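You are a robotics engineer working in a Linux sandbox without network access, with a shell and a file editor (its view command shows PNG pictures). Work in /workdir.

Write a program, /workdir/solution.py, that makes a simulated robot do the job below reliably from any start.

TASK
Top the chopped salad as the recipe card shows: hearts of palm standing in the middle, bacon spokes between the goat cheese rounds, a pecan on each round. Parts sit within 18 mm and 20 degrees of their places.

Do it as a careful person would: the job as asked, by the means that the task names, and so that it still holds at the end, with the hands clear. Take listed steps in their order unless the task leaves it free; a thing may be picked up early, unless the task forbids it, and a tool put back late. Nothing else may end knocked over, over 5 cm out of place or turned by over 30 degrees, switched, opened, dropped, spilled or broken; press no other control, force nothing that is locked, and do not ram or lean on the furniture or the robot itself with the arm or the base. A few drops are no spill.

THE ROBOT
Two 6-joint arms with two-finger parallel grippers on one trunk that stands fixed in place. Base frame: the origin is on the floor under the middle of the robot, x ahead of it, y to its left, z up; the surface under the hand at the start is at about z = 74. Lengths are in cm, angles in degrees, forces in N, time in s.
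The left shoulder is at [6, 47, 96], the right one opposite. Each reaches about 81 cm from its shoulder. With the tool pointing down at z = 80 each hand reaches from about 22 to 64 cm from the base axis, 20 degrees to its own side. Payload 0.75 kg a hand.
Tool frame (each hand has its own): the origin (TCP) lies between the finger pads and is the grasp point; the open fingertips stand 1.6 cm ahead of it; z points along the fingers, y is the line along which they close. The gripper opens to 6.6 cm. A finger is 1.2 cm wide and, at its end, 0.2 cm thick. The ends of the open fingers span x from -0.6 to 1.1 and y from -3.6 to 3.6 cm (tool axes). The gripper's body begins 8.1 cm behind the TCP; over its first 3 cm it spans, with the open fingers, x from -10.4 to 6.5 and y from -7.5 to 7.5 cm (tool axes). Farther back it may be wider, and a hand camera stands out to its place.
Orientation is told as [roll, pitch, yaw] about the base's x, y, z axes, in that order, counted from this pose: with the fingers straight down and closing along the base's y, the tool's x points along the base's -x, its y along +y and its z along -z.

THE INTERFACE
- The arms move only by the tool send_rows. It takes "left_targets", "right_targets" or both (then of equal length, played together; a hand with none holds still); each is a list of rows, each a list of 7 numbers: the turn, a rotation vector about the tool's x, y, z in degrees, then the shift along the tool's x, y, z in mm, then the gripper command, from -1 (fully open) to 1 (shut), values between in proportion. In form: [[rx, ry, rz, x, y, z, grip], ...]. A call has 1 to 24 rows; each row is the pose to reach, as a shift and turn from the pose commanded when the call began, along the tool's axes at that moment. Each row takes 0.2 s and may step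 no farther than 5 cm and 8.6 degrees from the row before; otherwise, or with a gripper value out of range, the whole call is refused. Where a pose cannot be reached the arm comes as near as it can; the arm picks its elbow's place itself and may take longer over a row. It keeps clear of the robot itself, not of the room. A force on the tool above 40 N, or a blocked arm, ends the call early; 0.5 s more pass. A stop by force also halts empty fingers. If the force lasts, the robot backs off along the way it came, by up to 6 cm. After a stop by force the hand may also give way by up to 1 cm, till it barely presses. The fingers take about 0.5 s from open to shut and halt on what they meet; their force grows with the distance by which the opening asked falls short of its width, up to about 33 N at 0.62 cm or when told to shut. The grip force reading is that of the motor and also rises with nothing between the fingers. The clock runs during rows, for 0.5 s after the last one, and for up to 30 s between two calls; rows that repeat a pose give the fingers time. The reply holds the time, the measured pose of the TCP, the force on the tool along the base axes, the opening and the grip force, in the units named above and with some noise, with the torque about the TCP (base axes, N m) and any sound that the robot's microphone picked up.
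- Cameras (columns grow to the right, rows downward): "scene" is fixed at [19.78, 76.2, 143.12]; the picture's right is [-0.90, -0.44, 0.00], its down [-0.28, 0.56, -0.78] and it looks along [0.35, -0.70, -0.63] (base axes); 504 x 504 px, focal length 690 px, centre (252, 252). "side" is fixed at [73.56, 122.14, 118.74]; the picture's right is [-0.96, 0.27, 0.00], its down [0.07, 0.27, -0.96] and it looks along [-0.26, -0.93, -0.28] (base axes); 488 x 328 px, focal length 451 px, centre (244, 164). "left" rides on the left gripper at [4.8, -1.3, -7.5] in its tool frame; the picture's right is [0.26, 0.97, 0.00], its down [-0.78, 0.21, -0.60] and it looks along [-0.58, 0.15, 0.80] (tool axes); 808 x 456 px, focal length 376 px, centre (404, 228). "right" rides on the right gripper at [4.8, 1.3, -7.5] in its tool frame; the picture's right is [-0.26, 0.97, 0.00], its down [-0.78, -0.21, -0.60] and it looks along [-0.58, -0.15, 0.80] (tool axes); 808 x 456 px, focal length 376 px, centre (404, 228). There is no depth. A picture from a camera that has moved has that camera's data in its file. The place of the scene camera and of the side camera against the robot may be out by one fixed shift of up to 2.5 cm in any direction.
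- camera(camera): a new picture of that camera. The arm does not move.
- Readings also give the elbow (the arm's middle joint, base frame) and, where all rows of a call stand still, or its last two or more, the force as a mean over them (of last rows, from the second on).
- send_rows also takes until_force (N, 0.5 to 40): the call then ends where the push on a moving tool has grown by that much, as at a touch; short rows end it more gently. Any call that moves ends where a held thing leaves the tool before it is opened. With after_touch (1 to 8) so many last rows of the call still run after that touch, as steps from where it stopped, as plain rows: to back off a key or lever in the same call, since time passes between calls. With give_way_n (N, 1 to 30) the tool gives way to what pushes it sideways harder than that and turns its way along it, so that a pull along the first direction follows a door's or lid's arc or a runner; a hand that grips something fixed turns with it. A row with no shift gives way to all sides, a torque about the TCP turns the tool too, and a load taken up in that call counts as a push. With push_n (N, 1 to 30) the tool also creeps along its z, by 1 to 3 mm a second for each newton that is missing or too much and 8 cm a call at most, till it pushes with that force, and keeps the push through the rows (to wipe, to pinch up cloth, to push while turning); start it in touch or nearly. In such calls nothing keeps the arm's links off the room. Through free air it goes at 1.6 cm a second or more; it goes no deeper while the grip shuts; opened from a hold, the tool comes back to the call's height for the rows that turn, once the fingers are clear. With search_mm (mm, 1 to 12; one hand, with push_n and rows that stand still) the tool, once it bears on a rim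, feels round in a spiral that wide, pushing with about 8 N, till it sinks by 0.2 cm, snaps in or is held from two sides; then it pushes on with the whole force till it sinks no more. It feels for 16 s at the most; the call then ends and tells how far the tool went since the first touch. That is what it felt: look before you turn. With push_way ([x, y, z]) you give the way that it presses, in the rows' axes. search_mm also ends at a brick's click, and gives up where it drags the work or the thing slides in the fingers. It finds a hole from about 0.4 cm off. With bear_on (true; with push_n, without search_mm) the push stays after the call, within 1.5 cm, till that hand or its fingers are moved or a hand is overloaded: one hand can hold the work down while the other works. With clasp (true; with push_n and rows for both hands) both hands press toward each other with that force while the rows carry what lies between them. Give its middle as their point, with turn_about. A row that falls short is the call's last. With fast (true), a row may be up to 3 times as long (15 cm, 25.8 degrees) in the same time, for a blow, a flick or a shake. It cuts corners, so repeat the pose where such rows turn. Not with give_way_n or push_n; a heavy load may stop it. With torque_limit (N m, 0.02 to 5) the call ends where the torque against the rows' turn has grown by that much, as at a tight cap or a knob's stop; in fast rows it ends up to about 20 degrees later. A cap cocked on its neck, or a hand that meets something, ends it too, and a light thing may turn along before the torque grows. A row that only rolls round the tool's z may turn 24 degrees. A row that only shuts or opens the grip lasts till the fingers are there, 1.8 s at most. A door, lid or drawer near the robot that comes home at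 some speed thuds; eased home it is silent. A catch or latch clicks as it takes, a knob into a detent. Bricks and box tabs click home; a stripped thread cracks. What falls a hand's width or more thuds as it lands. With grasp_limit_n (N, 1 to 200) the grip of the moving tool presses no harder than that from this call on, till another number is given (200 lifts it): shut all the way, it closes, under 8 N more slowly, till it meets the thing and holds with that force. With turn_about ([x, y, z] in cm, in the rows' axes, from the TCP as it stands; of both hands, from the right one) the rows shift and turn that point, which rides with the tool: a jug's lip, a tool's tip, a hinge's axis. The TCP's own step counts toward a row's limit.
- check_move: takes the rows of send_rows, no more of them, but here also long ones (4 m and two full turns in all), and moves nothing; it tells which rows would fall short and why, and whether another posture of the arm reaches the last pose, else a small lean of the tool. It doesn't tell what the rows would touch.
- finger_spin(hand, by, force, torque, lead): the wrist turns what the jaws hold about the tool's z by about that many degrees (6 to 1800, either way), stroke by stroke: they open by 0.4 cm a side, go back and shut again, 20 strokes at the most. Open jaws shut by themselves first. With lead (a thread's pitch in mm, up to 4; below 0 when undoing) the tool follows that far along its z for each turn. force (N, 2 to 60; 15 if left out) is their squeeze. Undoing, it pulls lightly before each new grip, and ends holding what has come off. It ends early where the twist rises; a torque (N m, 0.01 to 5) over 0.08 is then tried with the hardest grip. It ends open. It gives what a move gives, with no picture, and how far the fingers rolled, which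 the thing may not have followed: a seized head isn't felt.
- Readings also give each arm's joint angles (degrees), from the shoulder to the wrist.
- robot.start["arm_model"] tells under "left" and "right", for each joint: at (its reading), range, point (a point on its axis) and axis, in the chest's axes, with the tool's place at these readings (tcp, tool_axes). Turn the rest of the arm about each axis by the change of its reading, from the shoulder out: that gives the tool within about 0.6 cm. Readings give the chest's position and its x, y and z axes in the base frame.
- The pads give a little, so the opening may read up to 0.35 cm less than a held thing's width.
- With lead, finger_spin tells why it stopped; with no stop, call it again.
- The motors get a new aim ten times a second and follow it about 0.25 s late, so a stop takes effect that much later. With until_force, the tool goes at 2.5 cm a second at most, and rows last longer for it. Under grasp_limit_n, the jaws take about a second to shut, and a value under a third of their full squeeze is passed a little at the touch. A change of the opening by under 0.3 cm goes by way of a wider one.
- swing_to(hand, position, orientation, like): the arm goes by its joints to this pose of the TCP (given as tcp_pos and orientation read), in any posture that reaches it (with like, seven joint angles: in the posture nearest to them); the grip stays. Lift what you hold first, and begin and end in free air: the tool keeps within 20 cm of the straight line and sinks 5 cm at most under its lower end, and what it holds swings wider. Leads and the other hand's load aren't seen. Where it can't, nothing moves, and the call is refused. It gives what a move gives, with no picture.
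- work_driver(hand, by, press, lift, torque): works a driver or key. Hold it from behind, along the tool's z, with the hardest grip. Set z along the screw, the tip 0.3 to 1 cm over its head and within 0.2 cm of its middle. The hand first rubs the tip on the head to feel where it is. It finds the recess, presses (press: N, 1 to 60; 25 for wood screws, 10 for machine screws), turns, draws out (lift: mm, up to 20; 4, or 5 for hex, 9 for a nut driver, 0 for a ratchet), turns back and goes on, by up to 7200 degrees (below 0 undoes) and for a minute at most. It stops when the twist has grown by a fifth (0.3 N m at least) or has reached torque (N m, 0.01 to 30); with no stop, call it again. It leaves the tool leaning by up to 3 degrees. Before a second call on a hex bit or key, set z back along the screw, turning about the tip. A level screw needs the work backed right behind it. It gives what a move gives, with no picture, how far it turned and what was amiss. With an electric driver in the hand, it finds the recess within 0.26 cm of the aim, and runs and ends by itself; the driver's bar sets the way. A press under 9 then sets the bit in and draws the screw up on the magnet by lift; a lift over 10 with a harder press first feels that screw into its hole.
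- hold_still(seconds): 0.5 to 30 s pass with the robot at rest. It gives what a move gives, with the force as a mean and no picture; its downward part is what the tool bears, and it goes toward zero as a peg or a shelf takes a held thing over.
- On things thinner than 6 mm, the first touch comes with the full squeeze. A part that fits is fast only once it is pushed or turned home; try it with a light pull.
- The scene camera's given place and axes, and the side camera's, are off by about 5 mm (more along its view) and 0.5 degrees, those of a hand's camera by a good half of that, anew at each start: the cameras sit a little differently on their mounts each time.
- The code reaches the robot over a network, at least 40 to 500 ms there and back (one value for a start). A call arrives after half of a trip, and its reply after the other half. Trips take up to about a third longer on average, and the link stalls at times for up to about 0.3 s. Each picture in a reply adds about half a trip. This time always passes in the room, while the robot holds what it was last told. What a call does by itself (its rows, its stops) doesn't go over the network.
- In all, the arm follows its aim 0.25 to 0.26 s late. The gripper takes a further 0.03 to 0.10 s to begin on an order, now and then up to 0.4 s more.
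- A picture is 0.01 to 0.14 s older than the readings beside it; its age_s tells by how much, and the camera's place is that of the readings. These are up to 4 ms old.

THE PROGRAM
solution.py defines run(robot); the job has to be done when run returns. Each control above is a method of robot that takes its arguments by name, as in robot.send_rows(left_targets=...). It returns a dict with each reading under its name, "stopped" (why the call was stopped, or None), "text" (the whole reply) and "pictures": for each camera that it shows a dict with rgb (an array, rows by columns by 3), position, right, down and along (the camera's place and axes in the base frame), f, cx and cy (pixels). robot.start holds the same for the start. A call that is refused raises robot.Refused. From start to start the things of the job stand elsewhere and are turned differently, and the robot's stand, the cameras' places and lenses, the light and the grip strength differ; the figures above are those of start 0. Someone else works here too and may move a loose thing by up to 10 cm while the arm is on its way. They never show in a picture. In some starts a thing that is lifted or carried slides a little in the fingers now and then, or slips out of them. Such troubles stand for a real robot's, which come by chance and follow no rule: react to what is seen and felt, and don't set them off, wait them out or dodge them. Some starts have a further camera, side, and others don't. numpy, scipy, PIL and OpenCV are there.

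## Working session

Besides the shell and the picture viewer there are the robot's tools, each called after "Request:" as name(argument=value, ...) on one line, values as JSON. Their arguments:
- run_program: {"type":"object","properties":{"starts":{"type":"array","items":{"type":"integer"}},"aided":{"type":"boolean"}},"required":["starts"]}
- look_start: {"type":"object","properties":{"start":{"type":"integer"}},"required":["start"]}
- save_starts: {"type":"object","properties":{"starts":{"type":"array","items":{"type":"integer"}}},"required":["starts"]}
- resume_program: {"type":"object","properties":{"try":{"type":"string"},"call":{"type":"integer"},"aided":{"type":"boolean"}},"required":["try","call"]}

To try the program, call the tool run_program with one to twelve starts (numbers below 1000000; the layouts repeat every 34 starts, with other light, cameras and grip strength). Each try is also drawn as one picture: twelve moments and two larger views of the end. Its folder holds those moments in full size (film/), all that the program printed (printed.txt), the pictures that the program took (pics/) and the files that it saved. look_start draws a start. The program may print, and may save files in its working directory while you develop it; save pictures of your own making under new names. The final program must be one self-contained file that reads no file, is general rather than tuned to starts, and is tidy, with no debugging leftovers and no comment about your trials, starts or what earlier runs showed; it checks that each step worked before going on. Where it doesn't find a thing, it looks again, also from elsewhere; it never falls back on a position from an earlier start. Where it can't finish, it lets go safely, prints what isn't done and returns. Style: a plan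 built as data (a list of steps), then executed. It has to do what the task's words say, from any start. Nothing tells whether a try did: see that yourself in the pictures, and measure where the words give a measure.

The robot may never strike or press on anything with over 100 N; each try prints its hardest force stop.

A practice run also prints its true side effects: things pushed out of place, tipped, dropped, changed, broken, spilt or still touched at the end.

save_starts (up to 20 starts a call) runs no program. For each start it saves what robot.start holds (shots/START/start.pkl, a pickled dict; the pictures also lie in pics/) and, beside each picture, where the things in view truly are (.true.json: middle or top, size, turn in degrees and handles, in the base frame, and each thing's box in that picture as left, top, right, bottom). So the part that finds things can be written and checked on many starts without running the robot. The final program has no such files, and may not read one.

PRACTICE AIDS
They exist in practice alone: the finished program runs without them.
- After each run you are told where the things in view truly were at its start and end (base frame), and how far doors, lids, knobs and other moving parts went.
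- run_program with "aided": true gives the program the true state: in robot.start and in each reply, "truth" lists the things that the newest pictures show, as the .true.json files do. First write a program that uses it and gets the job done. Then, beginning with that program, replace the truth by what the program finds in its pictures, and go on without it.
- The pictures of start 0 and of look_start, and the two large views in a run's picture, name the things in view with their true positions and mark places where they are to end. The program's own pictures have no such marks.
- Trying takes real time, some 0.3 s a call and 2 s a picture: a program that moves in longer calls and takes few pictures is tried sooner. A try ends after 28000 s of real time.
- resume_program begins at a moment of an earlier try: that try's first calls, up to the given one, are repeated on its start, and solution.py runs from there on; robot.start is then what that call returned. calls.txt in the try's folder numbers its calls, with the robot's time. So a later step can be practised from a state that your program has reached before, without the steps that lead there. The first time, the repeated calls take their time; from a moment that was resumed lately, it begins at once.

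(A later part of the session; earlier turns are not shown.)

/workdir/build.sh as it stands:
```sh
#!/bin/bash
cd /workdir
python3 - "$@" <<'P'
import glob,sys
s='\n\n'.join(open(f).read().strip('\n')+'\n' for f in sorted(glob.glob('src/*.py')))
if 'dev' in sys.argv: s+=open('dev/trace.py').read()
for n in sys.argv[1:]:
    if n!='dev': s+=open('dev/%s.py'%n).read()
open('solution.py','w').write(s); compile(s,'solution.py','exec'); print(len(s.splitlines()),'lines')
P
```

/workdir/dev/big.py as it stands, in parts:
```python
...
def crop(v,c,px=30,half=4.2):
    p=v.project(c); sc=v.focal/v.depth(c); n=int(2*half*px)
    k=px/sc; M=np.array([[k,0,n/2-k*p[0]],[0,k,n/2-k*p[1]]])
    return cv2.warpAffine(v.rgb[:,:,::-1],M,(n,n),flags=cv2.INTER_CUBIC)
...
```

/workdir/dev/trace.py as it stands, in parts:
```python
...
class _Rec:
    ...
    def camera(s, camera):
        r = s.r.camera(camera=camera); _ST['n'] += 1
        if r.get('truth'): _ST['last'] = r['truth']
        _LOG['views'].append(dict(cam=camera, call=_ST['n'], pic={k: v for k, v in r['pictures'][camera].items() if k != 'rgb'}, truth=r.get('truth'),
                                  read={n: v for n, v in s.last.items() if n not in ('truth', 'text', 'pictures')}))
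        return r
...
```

```bash
cd /workdir && python3 - <<'P'
import pickle, numpy as np
from PIL import Image
np.set_printoptions(precision=1,suppress=True,linewidth=200)
d=pickle.load(open('runs/027_start91/log.pkl','rb'))
m=d['start']['arm_model']['right']; print(m['at'],m['range'],m['point'],d['start']['chest position'])
for n,c in d['calls']:
    if 174<=n<=176: print(n,c['right_elbow'],c['right_moment'],c['clock'])
print(d['errors'])
a=[Image.open('runs/027_start91/pics/000_%s.png'%n) for n in('scene','side')]
im=Image.new('RGB',(a[0].width+a[1].width,max(x.height for x in a))); im.paste(a[0],(0,0)); im.paste(a[1],(a[0].width,0)); im.save('/tmp/v.png')
P
ls runs/027_start91 runs/027_start91/film; sed -n 174,177p runs/027_start91/calls.txt
```

```text
[44.44, 22.68, 0.0, 77.99, 0.05, 80.21, 44.07] [[-175.0, 175.0], [-104.0, 70.0], [0.0, 0.0], [2.0, 178.0], [-175.0, 175.0], [-105.0, 126.0], [-175.0, 175.0]] [[6.0, -47.0, -4.81], [6.0, -47.0, 0.0], [6.0, -47.0, 0.0], [18.18, -35.05, 25.38], [32.21, -21.29, 21.68], [39.23, -14.41, 19.83], [39.11, -14.52, 9.36]] [-0.01, 0.0, 95.99]
174 [35.85, -46.38, 103.07] [-0.06, -0.06, 0.01] 358.5
175 [35.41, -46.85, 104.1] [0.0, -0.12, -0.01] 359.8
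176 [35.58, -46.65, 104.08] [-0.06, -0.1, 0.03] 361.8
[array([ 0.2, -0.1,  0.1, -0.5,  2.1,  2.2, -0.3,  0.2,  0.1, -0.2, -0.2,  0.4]), array([-1. , -0.3,  0.3,  2.8,  2.1,  0.3,  0.2, -0.2,  0. ,  0.1, -0.1, -0. ])]
runs/027_start91:
calls.txt
film
film.png
log.pkl
pics
printed.txt
solution.py
trace.txt

runs/027_start91/film:
00_0s.png
01_28s.png
02_55s.png
03_111s.png
04_159s.png
05_200s.png
06_273s.png
07_340s.png
08_449s.png
09_570s.png
10_707s.png
11_846s.png
174 358.5 s send_rows
175 359.8 s send_rows
176 361.8 s send_rows
177 363.9 s send_rows
```

View /tmp/v.png

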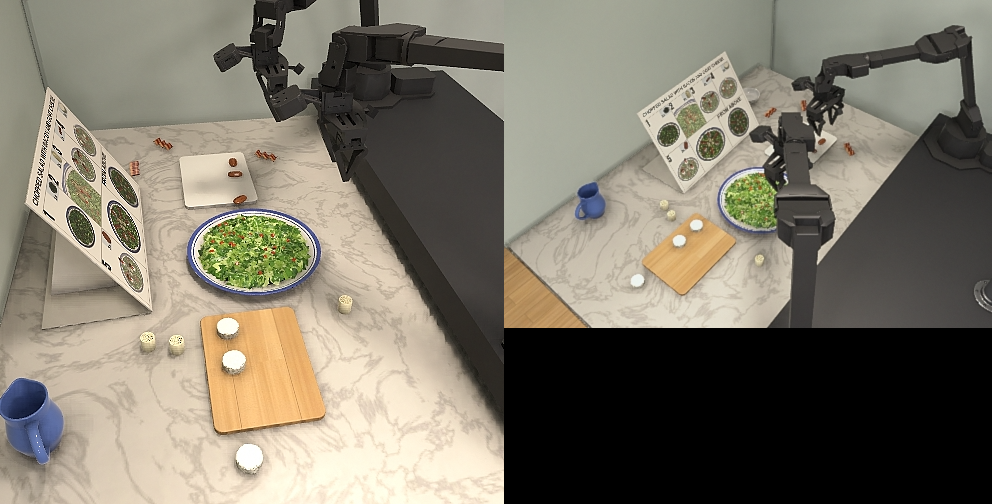

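```bash
cd /workdir && python3 - <<'P'
import pickle, numpy as np, glob, json
from PIL import Image
np.set_printoptions(precision=1,suppress=True,linewidth=200)
L=[]
for f in sorted(glob.glob('runs/027_start91/pics/*_right.json')):
    j=json.load(open(f)); 
    p=np.array(j.get('position',j.get('pos')))
    if p[0]>50 and p[1]<-28: print(f[-16:],p,np.array(j['along'])); L.append(f[:-4]+'png')
s=Image.open('runs/027_start91/pics/000_side.png').crop((200,40,360,170)).resize((560,456),Image.LANCZOS)
im=Image.new('RGB',(1616,912)); im.paste(s,(0,0))
for i,f in enumerate(L[:3]): im.paste(Image.open(f),(((i+1)%2)*808,((i+1)//2)*456))
im.save('/tmp/v.png')
P
```

```text
s/039_right.json [ 51.1 -31.8 103.1] [ 0.8  0.2 -0.6]
s/054_right.json [ 59.3 -36.4 105.8] [-0.3 -0.2 -0.9]
s/208_right.json [ 63.9 -53.8  96.9] [-0.   0.5 -0.8]
s/210_right.json [ 51.3 -42.7  96.1] [ 0.6 -0.1 -0.8]
s/212_right.json [ 64.2 -32.9  98.2] [-0.2 -0.5 -0.8]
s/216_right.json [ 62.  -43.1  84.2] [ 0.6  0.7 -0.3]
s/242_right.json [ 61.4 -45.5  85.5] [ 0.5  0.8 -0.4]
s/244_right.json [ 66.1 -44.4  96. ] [ 0.   0.6 -0.8]
s/247_right.json [ 55.4 -34.5  96.9] [ 0.6 -0.  -0.8]
s/253_right.json [ 58.5 -35.6  90.2] [ 0.4 -0.6 -0.7]
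```

View /tmp/v.png

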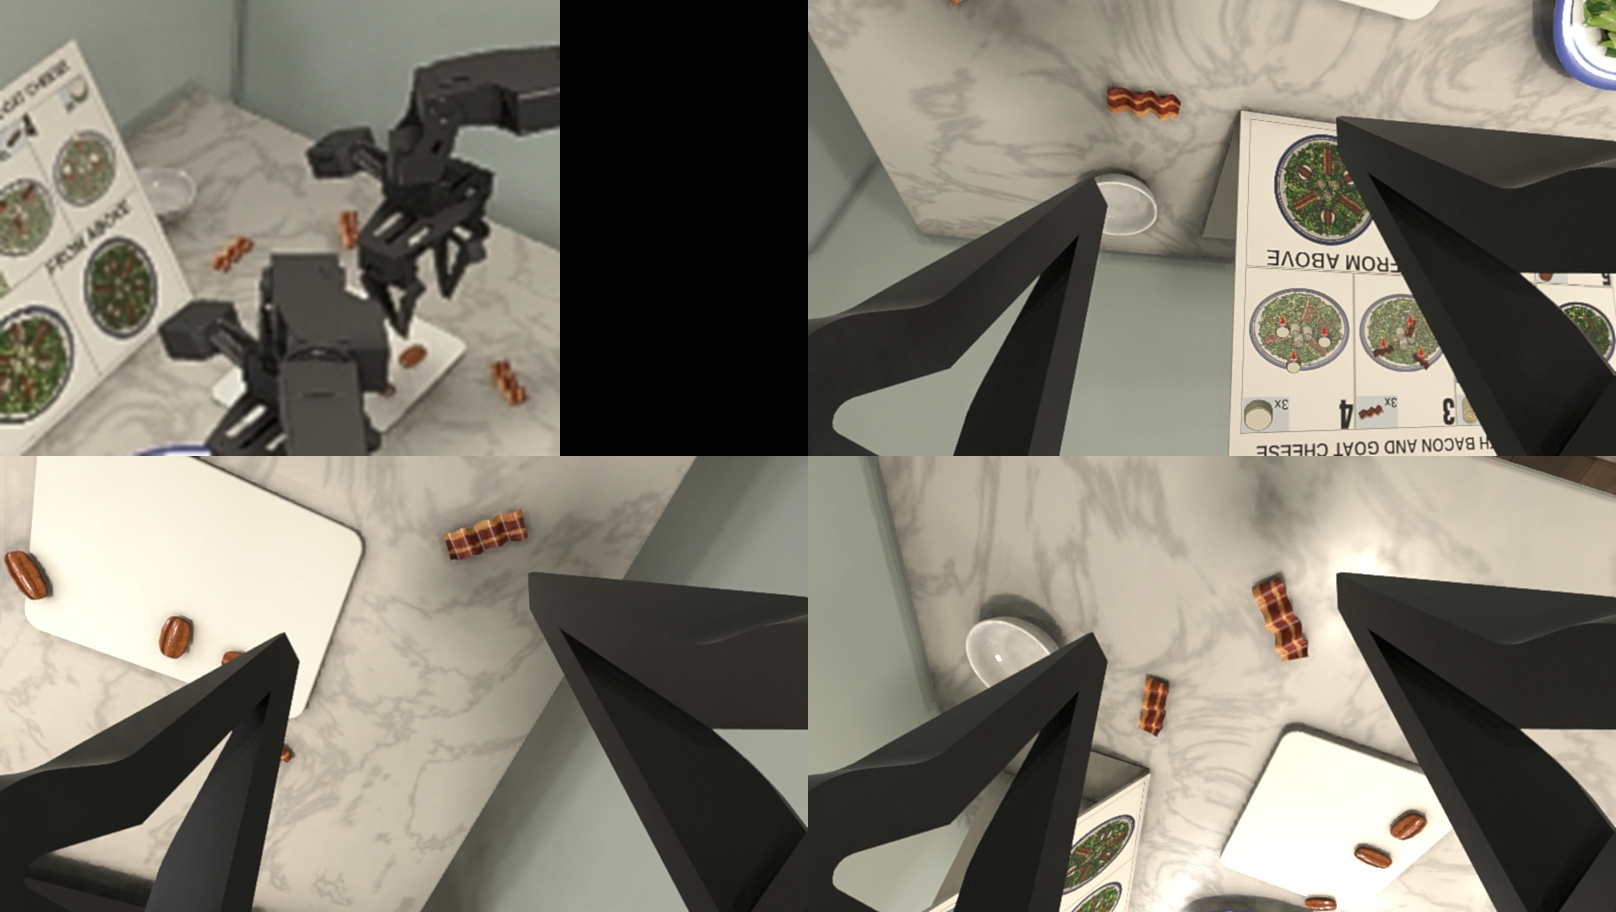

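```bash
cd /workdir && cat > solution.py <<'P'
def run(robot):
    print(robot.start["text"][:1500])
    for c in ("scene", "side", "right"):
        robot.camera(camera=c)
    r = robot.hold_still(seconds=1)
    print(r["text"][:1200])
    print(robot.check_move(right_targets=[[0,0,0,0,0,10,-1]])["text"][:600])
P
```

```text
(no output)
```

Request:
resume_program(try="027_start91", call=175, aided=true)

```text
start 91: the program ran to its end; ended at 360 s after 5 calls; force stops 0; side effects: none; picture: runs/028_start91/film.png
truly, at the start (base frame, cm): salad plate middle [46.8, 5.8, 75.4], turned 94.0 degrees; heart of palm piece middle [33.1, 23.7, 75.3], turned -141.0 degrees; heart of palm piece middle [68.6, 26.7, 75.3], turned 3.0 degrees; heart of palm piece middle [63.8, 28.1, 75.3], turned 37.0 degrees; bacon strip middle [63.2, -43.3, 74.5], turned -50.0 degrees; bacon strip middle [36.8, -32.8, 74.5], turned -38.0 degrees; bacon strip middle [70.8, -31.5, 74.5], turned -89.0 degrees; goat cheese round middle [55.2, 49.5, 74.8], turned 110.0 degrees; goat cheese round middle [55.0, 33.5, 75.8], turned -5.0 degrees; goat cheese round middle [55.0, 26.3, 75.8], turned 3.0 degrees; candied pecan middle [46.8, -12.4, 75.5], turned 37.0 degrees; candied pecan middle [46.3, -23.5, 75.5], turned -5.0 degrees; candied pecan middle [46.0, -29.2, 75.5], turned -94.0 degrees; white prep board middle [51.0, -23.5, 74.5], turned -90.0 degrees; maple prep board middle [51.0, 33.5, 74.5], turned -90.0 degrees; recipe card middle [78.3, -1.6, 87.3], turned -87.0 degrees
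truly, at the end (base frame, cm): salad plate middle [46.8, 5.8, 75.4], turned 94.0 degrees; heart of palm piece middle [48.3, 4.0, 78.1], turned -149.0 degrees; heart of palm piece middle [44.3, 5.6, 78.1], turned -2.0 degrees; heart of palm piece middle [48.1, 7.8, 78.1], turned 23.0 degrees; bacon strip middle [63.2, -43.3, 74.5], turned -50.0 degrees; bacon strip middle [53.8, 6.4, 77.3], turned 3.0 degrees; bacon strip middle [70.8, -31.5, 74.5], turned -89.0 degrees; goat cheese round middle [55.2, 49.5, 74.8], turned 110.0 degrees; goat cheese round middle [55.0, 33.5, 75.8], turned -5.0 degrees; goat cheese round middle [55.0, 26.3, 75.8], turned 3.0 degrees; candied pecan middle [46.8, -12.4, 75.5], turned 37.0 degrees; candied pecan middle [46.3, -23.5, 75.5], turned -5.0 degrees; candied pecan middle [46.0, -29.2, 75.5], turned -94.0 degrees; dip dish middle [82.5, -33.0, 75.5], turned -90.0 degrees; white prep board middle [51.0, -23.5, 74.5], turned -90.0 degrees; maple prep board middle [51.0, 33.5, 74.5], turned -90.0 degrees
clock: 357.8
left_tcp_pos: [28.84, 39.32, 101.92]
left_orientation: [-0.4, -1.5, 1.7]
left_contact_force: [2.4, -1.7, -0.2]
left_moment: [-0.09, -0.1, 0.04]
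left_width: 6.61
left_finger_force: 0.0
left_joint angles: [18.7, -22.8, 0.0, 120.6, -0.1, 80.7, 20.3]
left_elbow: [0.24, 49.08, 125.86]
right_tcp_pos: [65.07, -44.85, 84.79]
right_orientation: [-0.9, -3.3, 132.0]
right_contact_force: [-23.2, -0.7, 3.7]
right_moment: [-0.01, 0.18, 0.02]
right_width: 6.6
right_finger_force: 0.0
right_joint angles: [1.0, 64.4, 0.0, 23.5, 3.1, 93.6, -130.8]
right_elbow: [35.61, -46.49, 103.5]
right joints allow a turn about the tool's z of: [300.0, -40.0]
chest position: [-0.01, 0.0, 95.99]
chest axes: [[1.0, 0.0, 0.0], [0.0, 1.0, 0.0], [0.0, 0.0, 1.0]]
clock: 360.1
left_tcp_pos: [28.82, 39.33, 101.91]
left_orientation: [-0.4, -1.5, 1.7]
left_contact_force: [2.4, -1.6, -0.1]
left_mean force: [2.46, -1.16, 0.45]
left_moment: [-0.01, -0.09, 0.02]
left_width: 6.61
left_finger_force: 0.0
left_joint angles: [18.7, -22.9, 0.0, 120.6, -0.1, 80.7, 20.3]
left_elbow: [0.24, 49.08, 125.86]
right_tcp_pos: [65.21, -44.87, 84.52]
right_orientation: [-1.1, -3.1, 131.9]
right_contact_force: [-10.3, -0.9, 5.1]
right_mean force: [-10.33, -0.17, 4.6]
right_moment: [0.02, 0.14, 0.02]
right_width: 6.6
right_finger_force: 0.0
right_joint angles: [1.0, 64.7, 0.0, 23.3, 3.1, 93.1, -130.8]
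right_elbow: [36.26, -46.49, 103.47]
chest position: [-0.01, 0.0, 95.99]
chest axes: [[1.0, 0.0, 0.0], [0.0, 1.0, 0.0], [0.0, 0.0, 1.0]]
every row is in reach
```

```bash
cd /workdir && ls runs/028_start91/pics; python3 - <<'P'
import glob
from PIL import Image
g=lambda n:Image.open(sorted(glob.glob('runs/028_start91/pics/*_%s.png'%n))[-1])
im=Image.new('RGB',(1616,1000))
im.paste(g('scene').crop((40,0,504,260)).resize((928,520),Image.LANCZOS),(0,0)); im.paste(g('side').crop((180,0,488,200)).resize((688,447),Image.LANCZOS),(928,0)); im.paste(g('right'),(0,530)); im.save('/tmp/v.png')
P
```

```text
207_scene.json
207_scene.png
208_side.json
208_side.png
209_right.json
209_right.png
```

View /tmp/v.png

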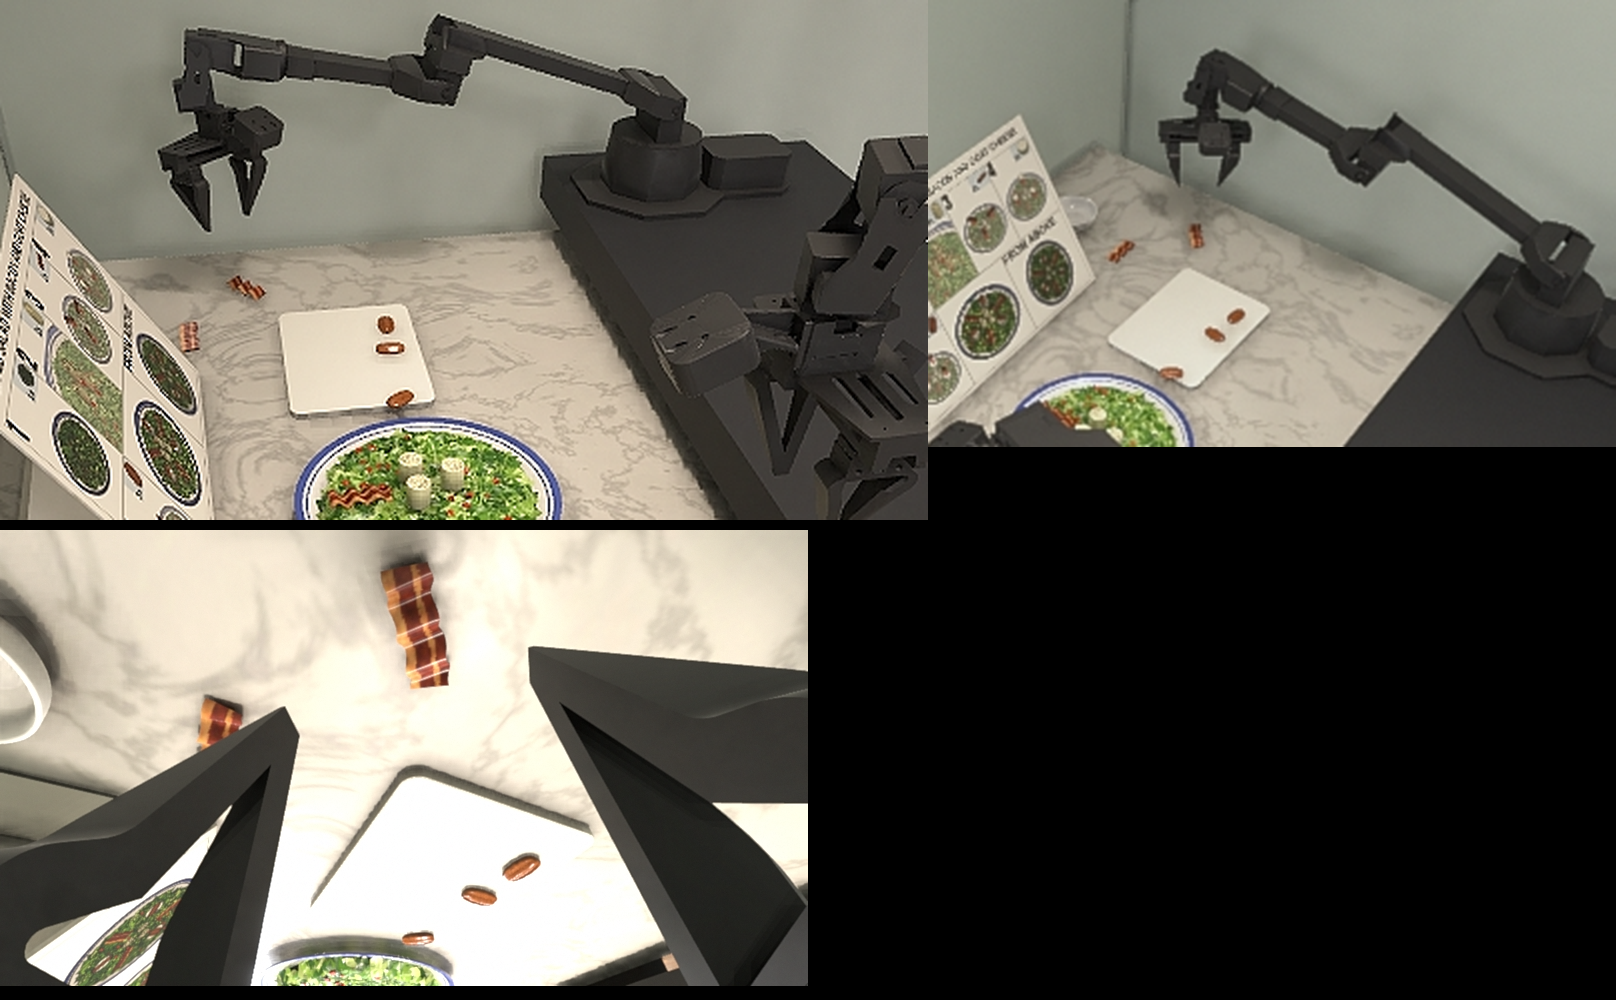

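```bash
cd /workdir && ./build.sh dev && grep -l "passed its limit" runs/0{19,2[0-7]}_*/trace.txt | tr '\n' ' '; ls -d runs/0{19,2[0-7]}_* | wc -l; grep -c "GO False" runs/02[2-7]_*/trace.txt | grep -v ":0"; python3 - <<'P'
import pickle, numpy as np, glob
R=[]
for f in glob.glob('runs/02[237]_*/log.pkl'):
    d=pickle.load(open(f,'rb'))
    for n,c in d['calls']:
        s='left' if 'left_targets' in c['rows'] else 'right'
        if c[s+'_tcp_pos'][2]>81: R.append((c[s+'_joint angles'][3],np.linalg.norm(c[s+'_contact_force'])))
R=np.array(R)
for a,b in [(0,15),(15,20),(20,25),(25,30),(30,35),(35,45),(45,60),(60,180)]:
    x=R[(R[:,0]>=a)&(R[:,0]<b),1]
    if len(x): print(a,b,len(x),np.percentile(x,[50,90,99,100]).round(1))
P
```

```text
1572 lines
runs/027_start91/trace.txt 63
runs/027_start91/trace.txt:1
0 15 4 [3.6 4.  4.  4. ]
15 20 4 [5.  7.4 8.2 8.3]
20 25 13 [ 6.5  9.6 28.2 30.8]
25 30 16 [ 6.9 10.8 11.  11. ]
30 35 35 [ 6.3 12.1 12.4 12.5]
35 45 681 [ 5.6 10.9 12.3 13.9]
45 60 2368 [ 7.1 10.1 11.9 13.6]
60 180 2262 [ 4.2  7.2  9.  10.2]
```

```bash
cd /workdir && cat src/20_view.py
```

```text
# ---------------------------------------------------------------- pictures and calibration

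# Outline of a finger in the tool frame: x, distance outward from its pad, z.
FINGER = np.array([[-0.15, 0, 1.6], [0.9, 0, 1.6], [-0.15, 0.2, 1.6], [0.9, 0.2, 1.6],
                   [-0.9, 0, -3.4], [2.2, 0, -3.4], [-0.9, 2.0, -3.4], [2.2, 2.0, -3.4],
                   [-1.3, 0, -5.5], [3.1, 0, -5.5], [-1.3, 2.7, -5.5], [3.1, 2.7, -5.5]])
OPPONENTS = np.array([[1 / 3, 0, 1], [1 / 3, 1, -1], [1 / 3, -1, 0]], np.float32)


def camera_axes(picture):
    axes = np.transpose([picture["right"], picture["down"], picture["along"]])
    return Rotation.from_matrix(axes).as_matrix()


def dilate(mask, size):
    disc = cv2.getStructuringElement(cv2.MORPH_ELLIPSE, (size, size))
    return cv2.dilate(mask.astype(np.uint8), disc) > 0


def blur(image, sigma):
    return cv2.GaussianBlur(image.astype(np.float32), (0, 0), sigma)


def sample(image, pixels):
    """The image's values at any array of pixel positions; zero outside it."""
    count = pixels.size // 2
    block = np.zeros((count // 512 + 1, 512, 2), np.float32)
    block.reshape(-1, 2)[:count] = np.clip(pixels, -9999, 9999).reshape(-1, 2)
    values = cv2.remap(image, block, None, cv2.INTER_LINEAR).reshape(-1, *image.shape[2:])[:count]
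    return values.reshape(*pixels.shape[:-1], *image.shape[2:]).astype(np.float32)


def flat_grid(middle, half, spacing, height):
    """Level points around middle, indexed by x and then by y."""
    xs, ys = (m + np.arange(-round(h / spacing), round(h / spacing) + 1) * spacing
              for m, h in zip(middle, np.broadcast_to(half, 2)))
    return np.stack(np.broadcast_arrays(xs[:, None], ys[None], height), axis=-1)


class View:
    """A hand camera's picture, with the camera's calibrated pose."""

    def __init__(self, arm, picture):
        self.arm, self.rgb, self.width, self.cover = arm, picture["rgb"], arm.width, None
        self.focal, self.centre = picture["f"], np.array([picture["cx"], picture["cy"]]) - 0.5
        axes = camera_axes(picture) @ arm.mount_axes.T
        self.reading = (picture["position"] - axes @ arm.mount_place, axes)
        self.locate()
        fingers = np.zeros(self.rgb.shape[:2], np.uint8)
        for side in (-1, 1):
            outline = self.tip + ((FINGER + [0, self.width / 2, 0]) * [1, side, 1] - TIP) @ self.tool.T
            cv2.fillConvexPoly(fingers, cv2.convexHull(self.project(outline).astype(np.int32)), 1)
        clear = ~dilate(fingers | (dilate(fingers, 41) & self.dark_parts()), 9)
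        self.masked = np.dstack([cv2.GaussianBlur(self.rgb, (0, 0), 0.7), clear.astype(np.uint8) * 255])

    def locate(self):
        self.place, self.axes = self.arm.true_camera(*self.reading, self.arm.errors)
        self.tip, self.tool = self.arm.true_pose(*self.reading)

    def depth(self, points):
        return (points - self.place) @ self.axes[:, 2]

    def project(self, points):
        local = (points - self.place) @ self.axes
        return local[..., :2] / np.maximum(local[..., 2:], 0.05) * self.focal + self.centre

    def rays(self, pixels):
        """Directions of pixels in the camera's own axes."""
        flat = (pixels - self.centre) / self.focal
        return np.concatenate([flat, np.ones_like(flat[..., :1])], axis=-1)

    def colours(self, points):
        """Brightness, yellowness and redness against the marble's, and whether each point is in view."""
        pixels = self.project(points)
        values = sample(self.masked, pixels)
        clear = values[..., 3] > 250
        if self.cover:
            clear &= (points[..., 2] > self.cover[0]) | (sample(self.cover[1], pixels) == 0)
        return np.log(values[..., :3] + 10) @ OPPONENTS - self.arm.marble, clear

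    def glare(self, colours):
        """How nearly colours are washed out to plain white."""
        return ramp(np.exp(colours[..., 0] + self.arm.marble[0]) - 10, 244, 253)

    def hiding(self, hulls, cover=None):
        """This view with the given bodies, and what lies under a level cover, counted as out of view."""
        view = copy(self)
        view.masked = self.masked.copy()
        view.masked[self.silhouette(hulls), 3] = 0
        if cover is not None:
            view.cover = cover[0, 2], self.silhouette([cover]).astype(np.uint8)
        return view

    def silhouette(self, hulls):
        mask = np.zeros(self.rgb.shape[:2], np.uint8)
        for hull in hulls:
            if self.depth(hull).min() > 1:
                cv2.fillConvexPoly(mask, cv2.convexHull(self.project(hull).astype(np.int32)), 1)
        return dilate(mask, 3)

    def dark_parts(self):
        """The large dark regions that reach the picture's lower edge: the fingers."""
        value = blur(self.rgb.max(axis=2), 0.8)
        dark = ~dilate(value > np.percentile(value, 25) + 38, 3)
        _, labels = cv2.connectedComponents(dilate(dark, 3).astype(np.uint8))
        return np.isin(labels, [n for n in np.unique(labels[-1]) if n])

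    def fingertip_corner(self, side):
        """Ray to the outer corner of an open finger's tip, or None if it doesn't stand out."""
        expected = self.project(self.tip + self.tool @ (TIP_CORNER * [1, side, 1] - TIP))
        pixels = np.argwhere(self.dark_parts())[:, ::-1]
        pixels = pixels[norm(pixels - expected, axis=1) < 55]
        if len(pixels) < 100:
            return None
        corner = pixels[np.argmax(pixels @ [-0.7 * side, -1])]
        return self.rays(corner.astype(float)) if norm(corner - expected) < 40 else None

    def vein_features(self):
        """SIFT features of the bare marble, seen from above: table points, rays and descriptors."""
        scale, size = 11.0, 640
        middle = self.place[:2] + self.axes[:2, 2] * 14
        offsets = (np.arange(size) - size / 2) / scale
        grid = np.stack(np.broadcast_arrays(middle[0] + offsets[None], middle[1] + offsets[:, None], TABLE), axis=-1)
        colour = sample(blur(self.rgb, 0.8), self.project(grid))
        grey = colour.mean(axis=2)
        inside = (grid[..., 0] > 20) & (grid[..., 0] < 72) & (abs(grid[..., 1]) < 56) & (norm(grid - self.place, axis=2) < 48)
        inside &= grey > 65
        if inside.sum() < 5000:
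            return None
        tint = colour / (grey[..., None] + 1)
        foreign = inside & (norm(tint - np.median(tint[inside], axis=0), axis=2) > 0.16)
        bare = (~dilate(~inside, 7) & ~dilate(~dilate(~foreign, 3), 25)).astype(np.float32)
        level = blur(grey * bare, 13) / (blur(bare, 13) + 1e-4)
        veins = np.clip(128 + 700 * bare * (grey / (level + 1) - 1), 0, 255).astype(np.uint8)
        keys, descriptors = cv2.SIFT_create(1200, contrastThreshold=0.012).detectAndCompute(
            veins, (~dilate(bare == 0, 9)).astype(np.uint8))
        if len(keys) < 12:
            return None
        flat = middle + (np.array([key.pt for key in keys]) - size / 2) / scale
        return flat, self.rays(self.project(np.c_[flat, np.full(len(flat), TABLE)])), descriptors


def match_veins(first, second, radius):
    """Index pairs of features that show the same spot of the table."""
    near = (norm(first[0][:, None] - second[0][None], axis=2) < radius).astype(np.uint8)
    pairs = np.array([(m[0].queryIdx, m[0].trainIdx) for m in cv2.BFMatcher().knnMatch(first[2], second[2], 2, near)
                      if len(m) == 2 and m[0].distance < min(0.72 * m[1].distance, 270)])
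    if len(pairs) < 10:
        return []
    _, agree = cv2.findHomography(first[0][pairs[:, 0]], second[0][pairs[:, 1]], cv2.RANSAC, 0.15)
    if agree is None or agree.sum() < 10:
        return []
    return np.random.default_rng(0).permutation(pairs[agree.ravel() > 0])[:30]


def calibrate(arms, views):
    """Fit the arms' joint offsets and camera mounts so that all views agree on the table.

    Returns the typical disagreement that is left.
    """
    features = [view.vein_features() for view in views]
    links = [(i, j, features[i][1][a], features[j][1][b]) for i, j in combinations(range(len(views)), 2)
             if features[i] and features[j] for a, b in match_veins(features[i], features[j], 9.0)]
    if len(links) < 150:
        return np.inf
    first, second, first_rays, second_rays = map(np.array, zip(*links))
    own = [np.array([view.arm is arm for view in views]) for arm in arms]
    tcps, tools = (np.array(part) for part in zip(*[view.reading for view in views]))
    corners = []
    for n, side in product(range(len(arms)), (-1, 1)):
        seen = [view.fingertip_corner(side) for view in views if view.arm is arms[n] and view.width > FULL_OPENING - 0.1]
        seen = [ray for ray in seen if ray is not None]
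        if seen:
            corners.append((n, TIP_CORNER * [1, side, 1], np.median(seen, axis=0)))
    spread = np.tile([0.6, 0.3, 0.4, 3, 3, 3] + [0.4] * 3 + [0.3, 0.3, 0.4], len(arms))

    def gaps(errors):
        places, axes = np.zeros_like(tcps), np.zeros_like(tools)
        for arm, mine, error in zip(arms, own, errors):
            places[mine], axes[mine] = arm.true_camera(tcps[mine], tools[mine], error)
        spots = []
        for index, rays in ((first, first_rays), (second, second_rays)):
            rays = apply(axes[index], rays)
            spots.append(places[index, :2] + rays[:, :2] * (TABLE - places[index, 2:]) / rays[:, 2:])
        return spots[0] - spots[1]

    def residuals(flat, tolerance):
        errors = flat.reshape(-1, 12)
        gap = gaps(errors)
        size = np.maximum(norm(gap, axis=1, keepdims=True) / tolerance, 1e-6)
        parts = [(gap * np.sqrt(np.log1p(size ** 2)) / size / 0.3).ravel(), flat / spread]
        for n, corner, ray in corners:
            local = (corner - arms[n].mount_place - errors[n, 9:]) @ turn(errors[n, 6:9]) @ arms[n].mount_axes
            parts.append((local[:2] / local[2] - ray[:2]) / 0.004)
        return np.concatenate(parts)

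    flat = np.concatenate([arm.errors for arm in arms])
    for tolerance in (2.0, 0.5, 0.15):
        flat = least_squares(residuals, flat, args=(tolerance,), x_scale=spread, max_nfev=25).x
    for arm, error in zip(arms, flat.reshape(-1, 12)):
        arm.errors = error
    for view in views:
        view.locate()
    return float(np.median(norm(gaps(flat.reshape(-1, 12)), axis=1)))


def balance(arm, views):
    """Take the marble's colour in this arm's camera as neutral."""
    table = flat_grid((46, 0), (24, 54), 1.0, TABLE)
    values = np.concatenate([sample(view.masked, view.project(table)).reshape(-1, 4) for view in views if view.arm is arm])
    values = values[(values[:, 3] > 250) & (values[:, :3].max(axis=1) > 80), :3]
    colours = np.log(values + 10) @ OPPONENTS
    plain = (values.max(axis=1) < 250) & (norm(colours[:, 1:] - [0.11, 0.07], axis=1) < 0.16)
    if plain.sum() > 100:
        arm.marble = np.median(colours[plain], axis=0)


# Survey poses of the left hand, mirrored for the right: fingertips, lean, yaw.
SURVEY = [((34, 22, 91), (0, 0), -130), ((50, 30, 97), (-9, 4), -60), ((58, 30, 97), (19, -6), -30),
          ((58, 18, 97), (17, -10), 0), ((46, 42, 92), (-10, 1), 30), ((30, 26, 88), (0, 0), 60),
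          ((38, 22, 97), (16, -12), 110), ((54, 10, 97), (16, -12), 110), ((58, 38, 97), (20, -3), 140),
          ((38, 34, 97), (19, -8), 120)]
REST = ((27, 40, 98), (0, 0), 0)


def mirrored(arm, pose):
    tip, lean, yaw = pose
    return np.multiply(tip, [1.0, arm.sign, 1]), leaning_axes(np.multiply(lean, [1, arm.sign]), yaw * arm.sign)
```

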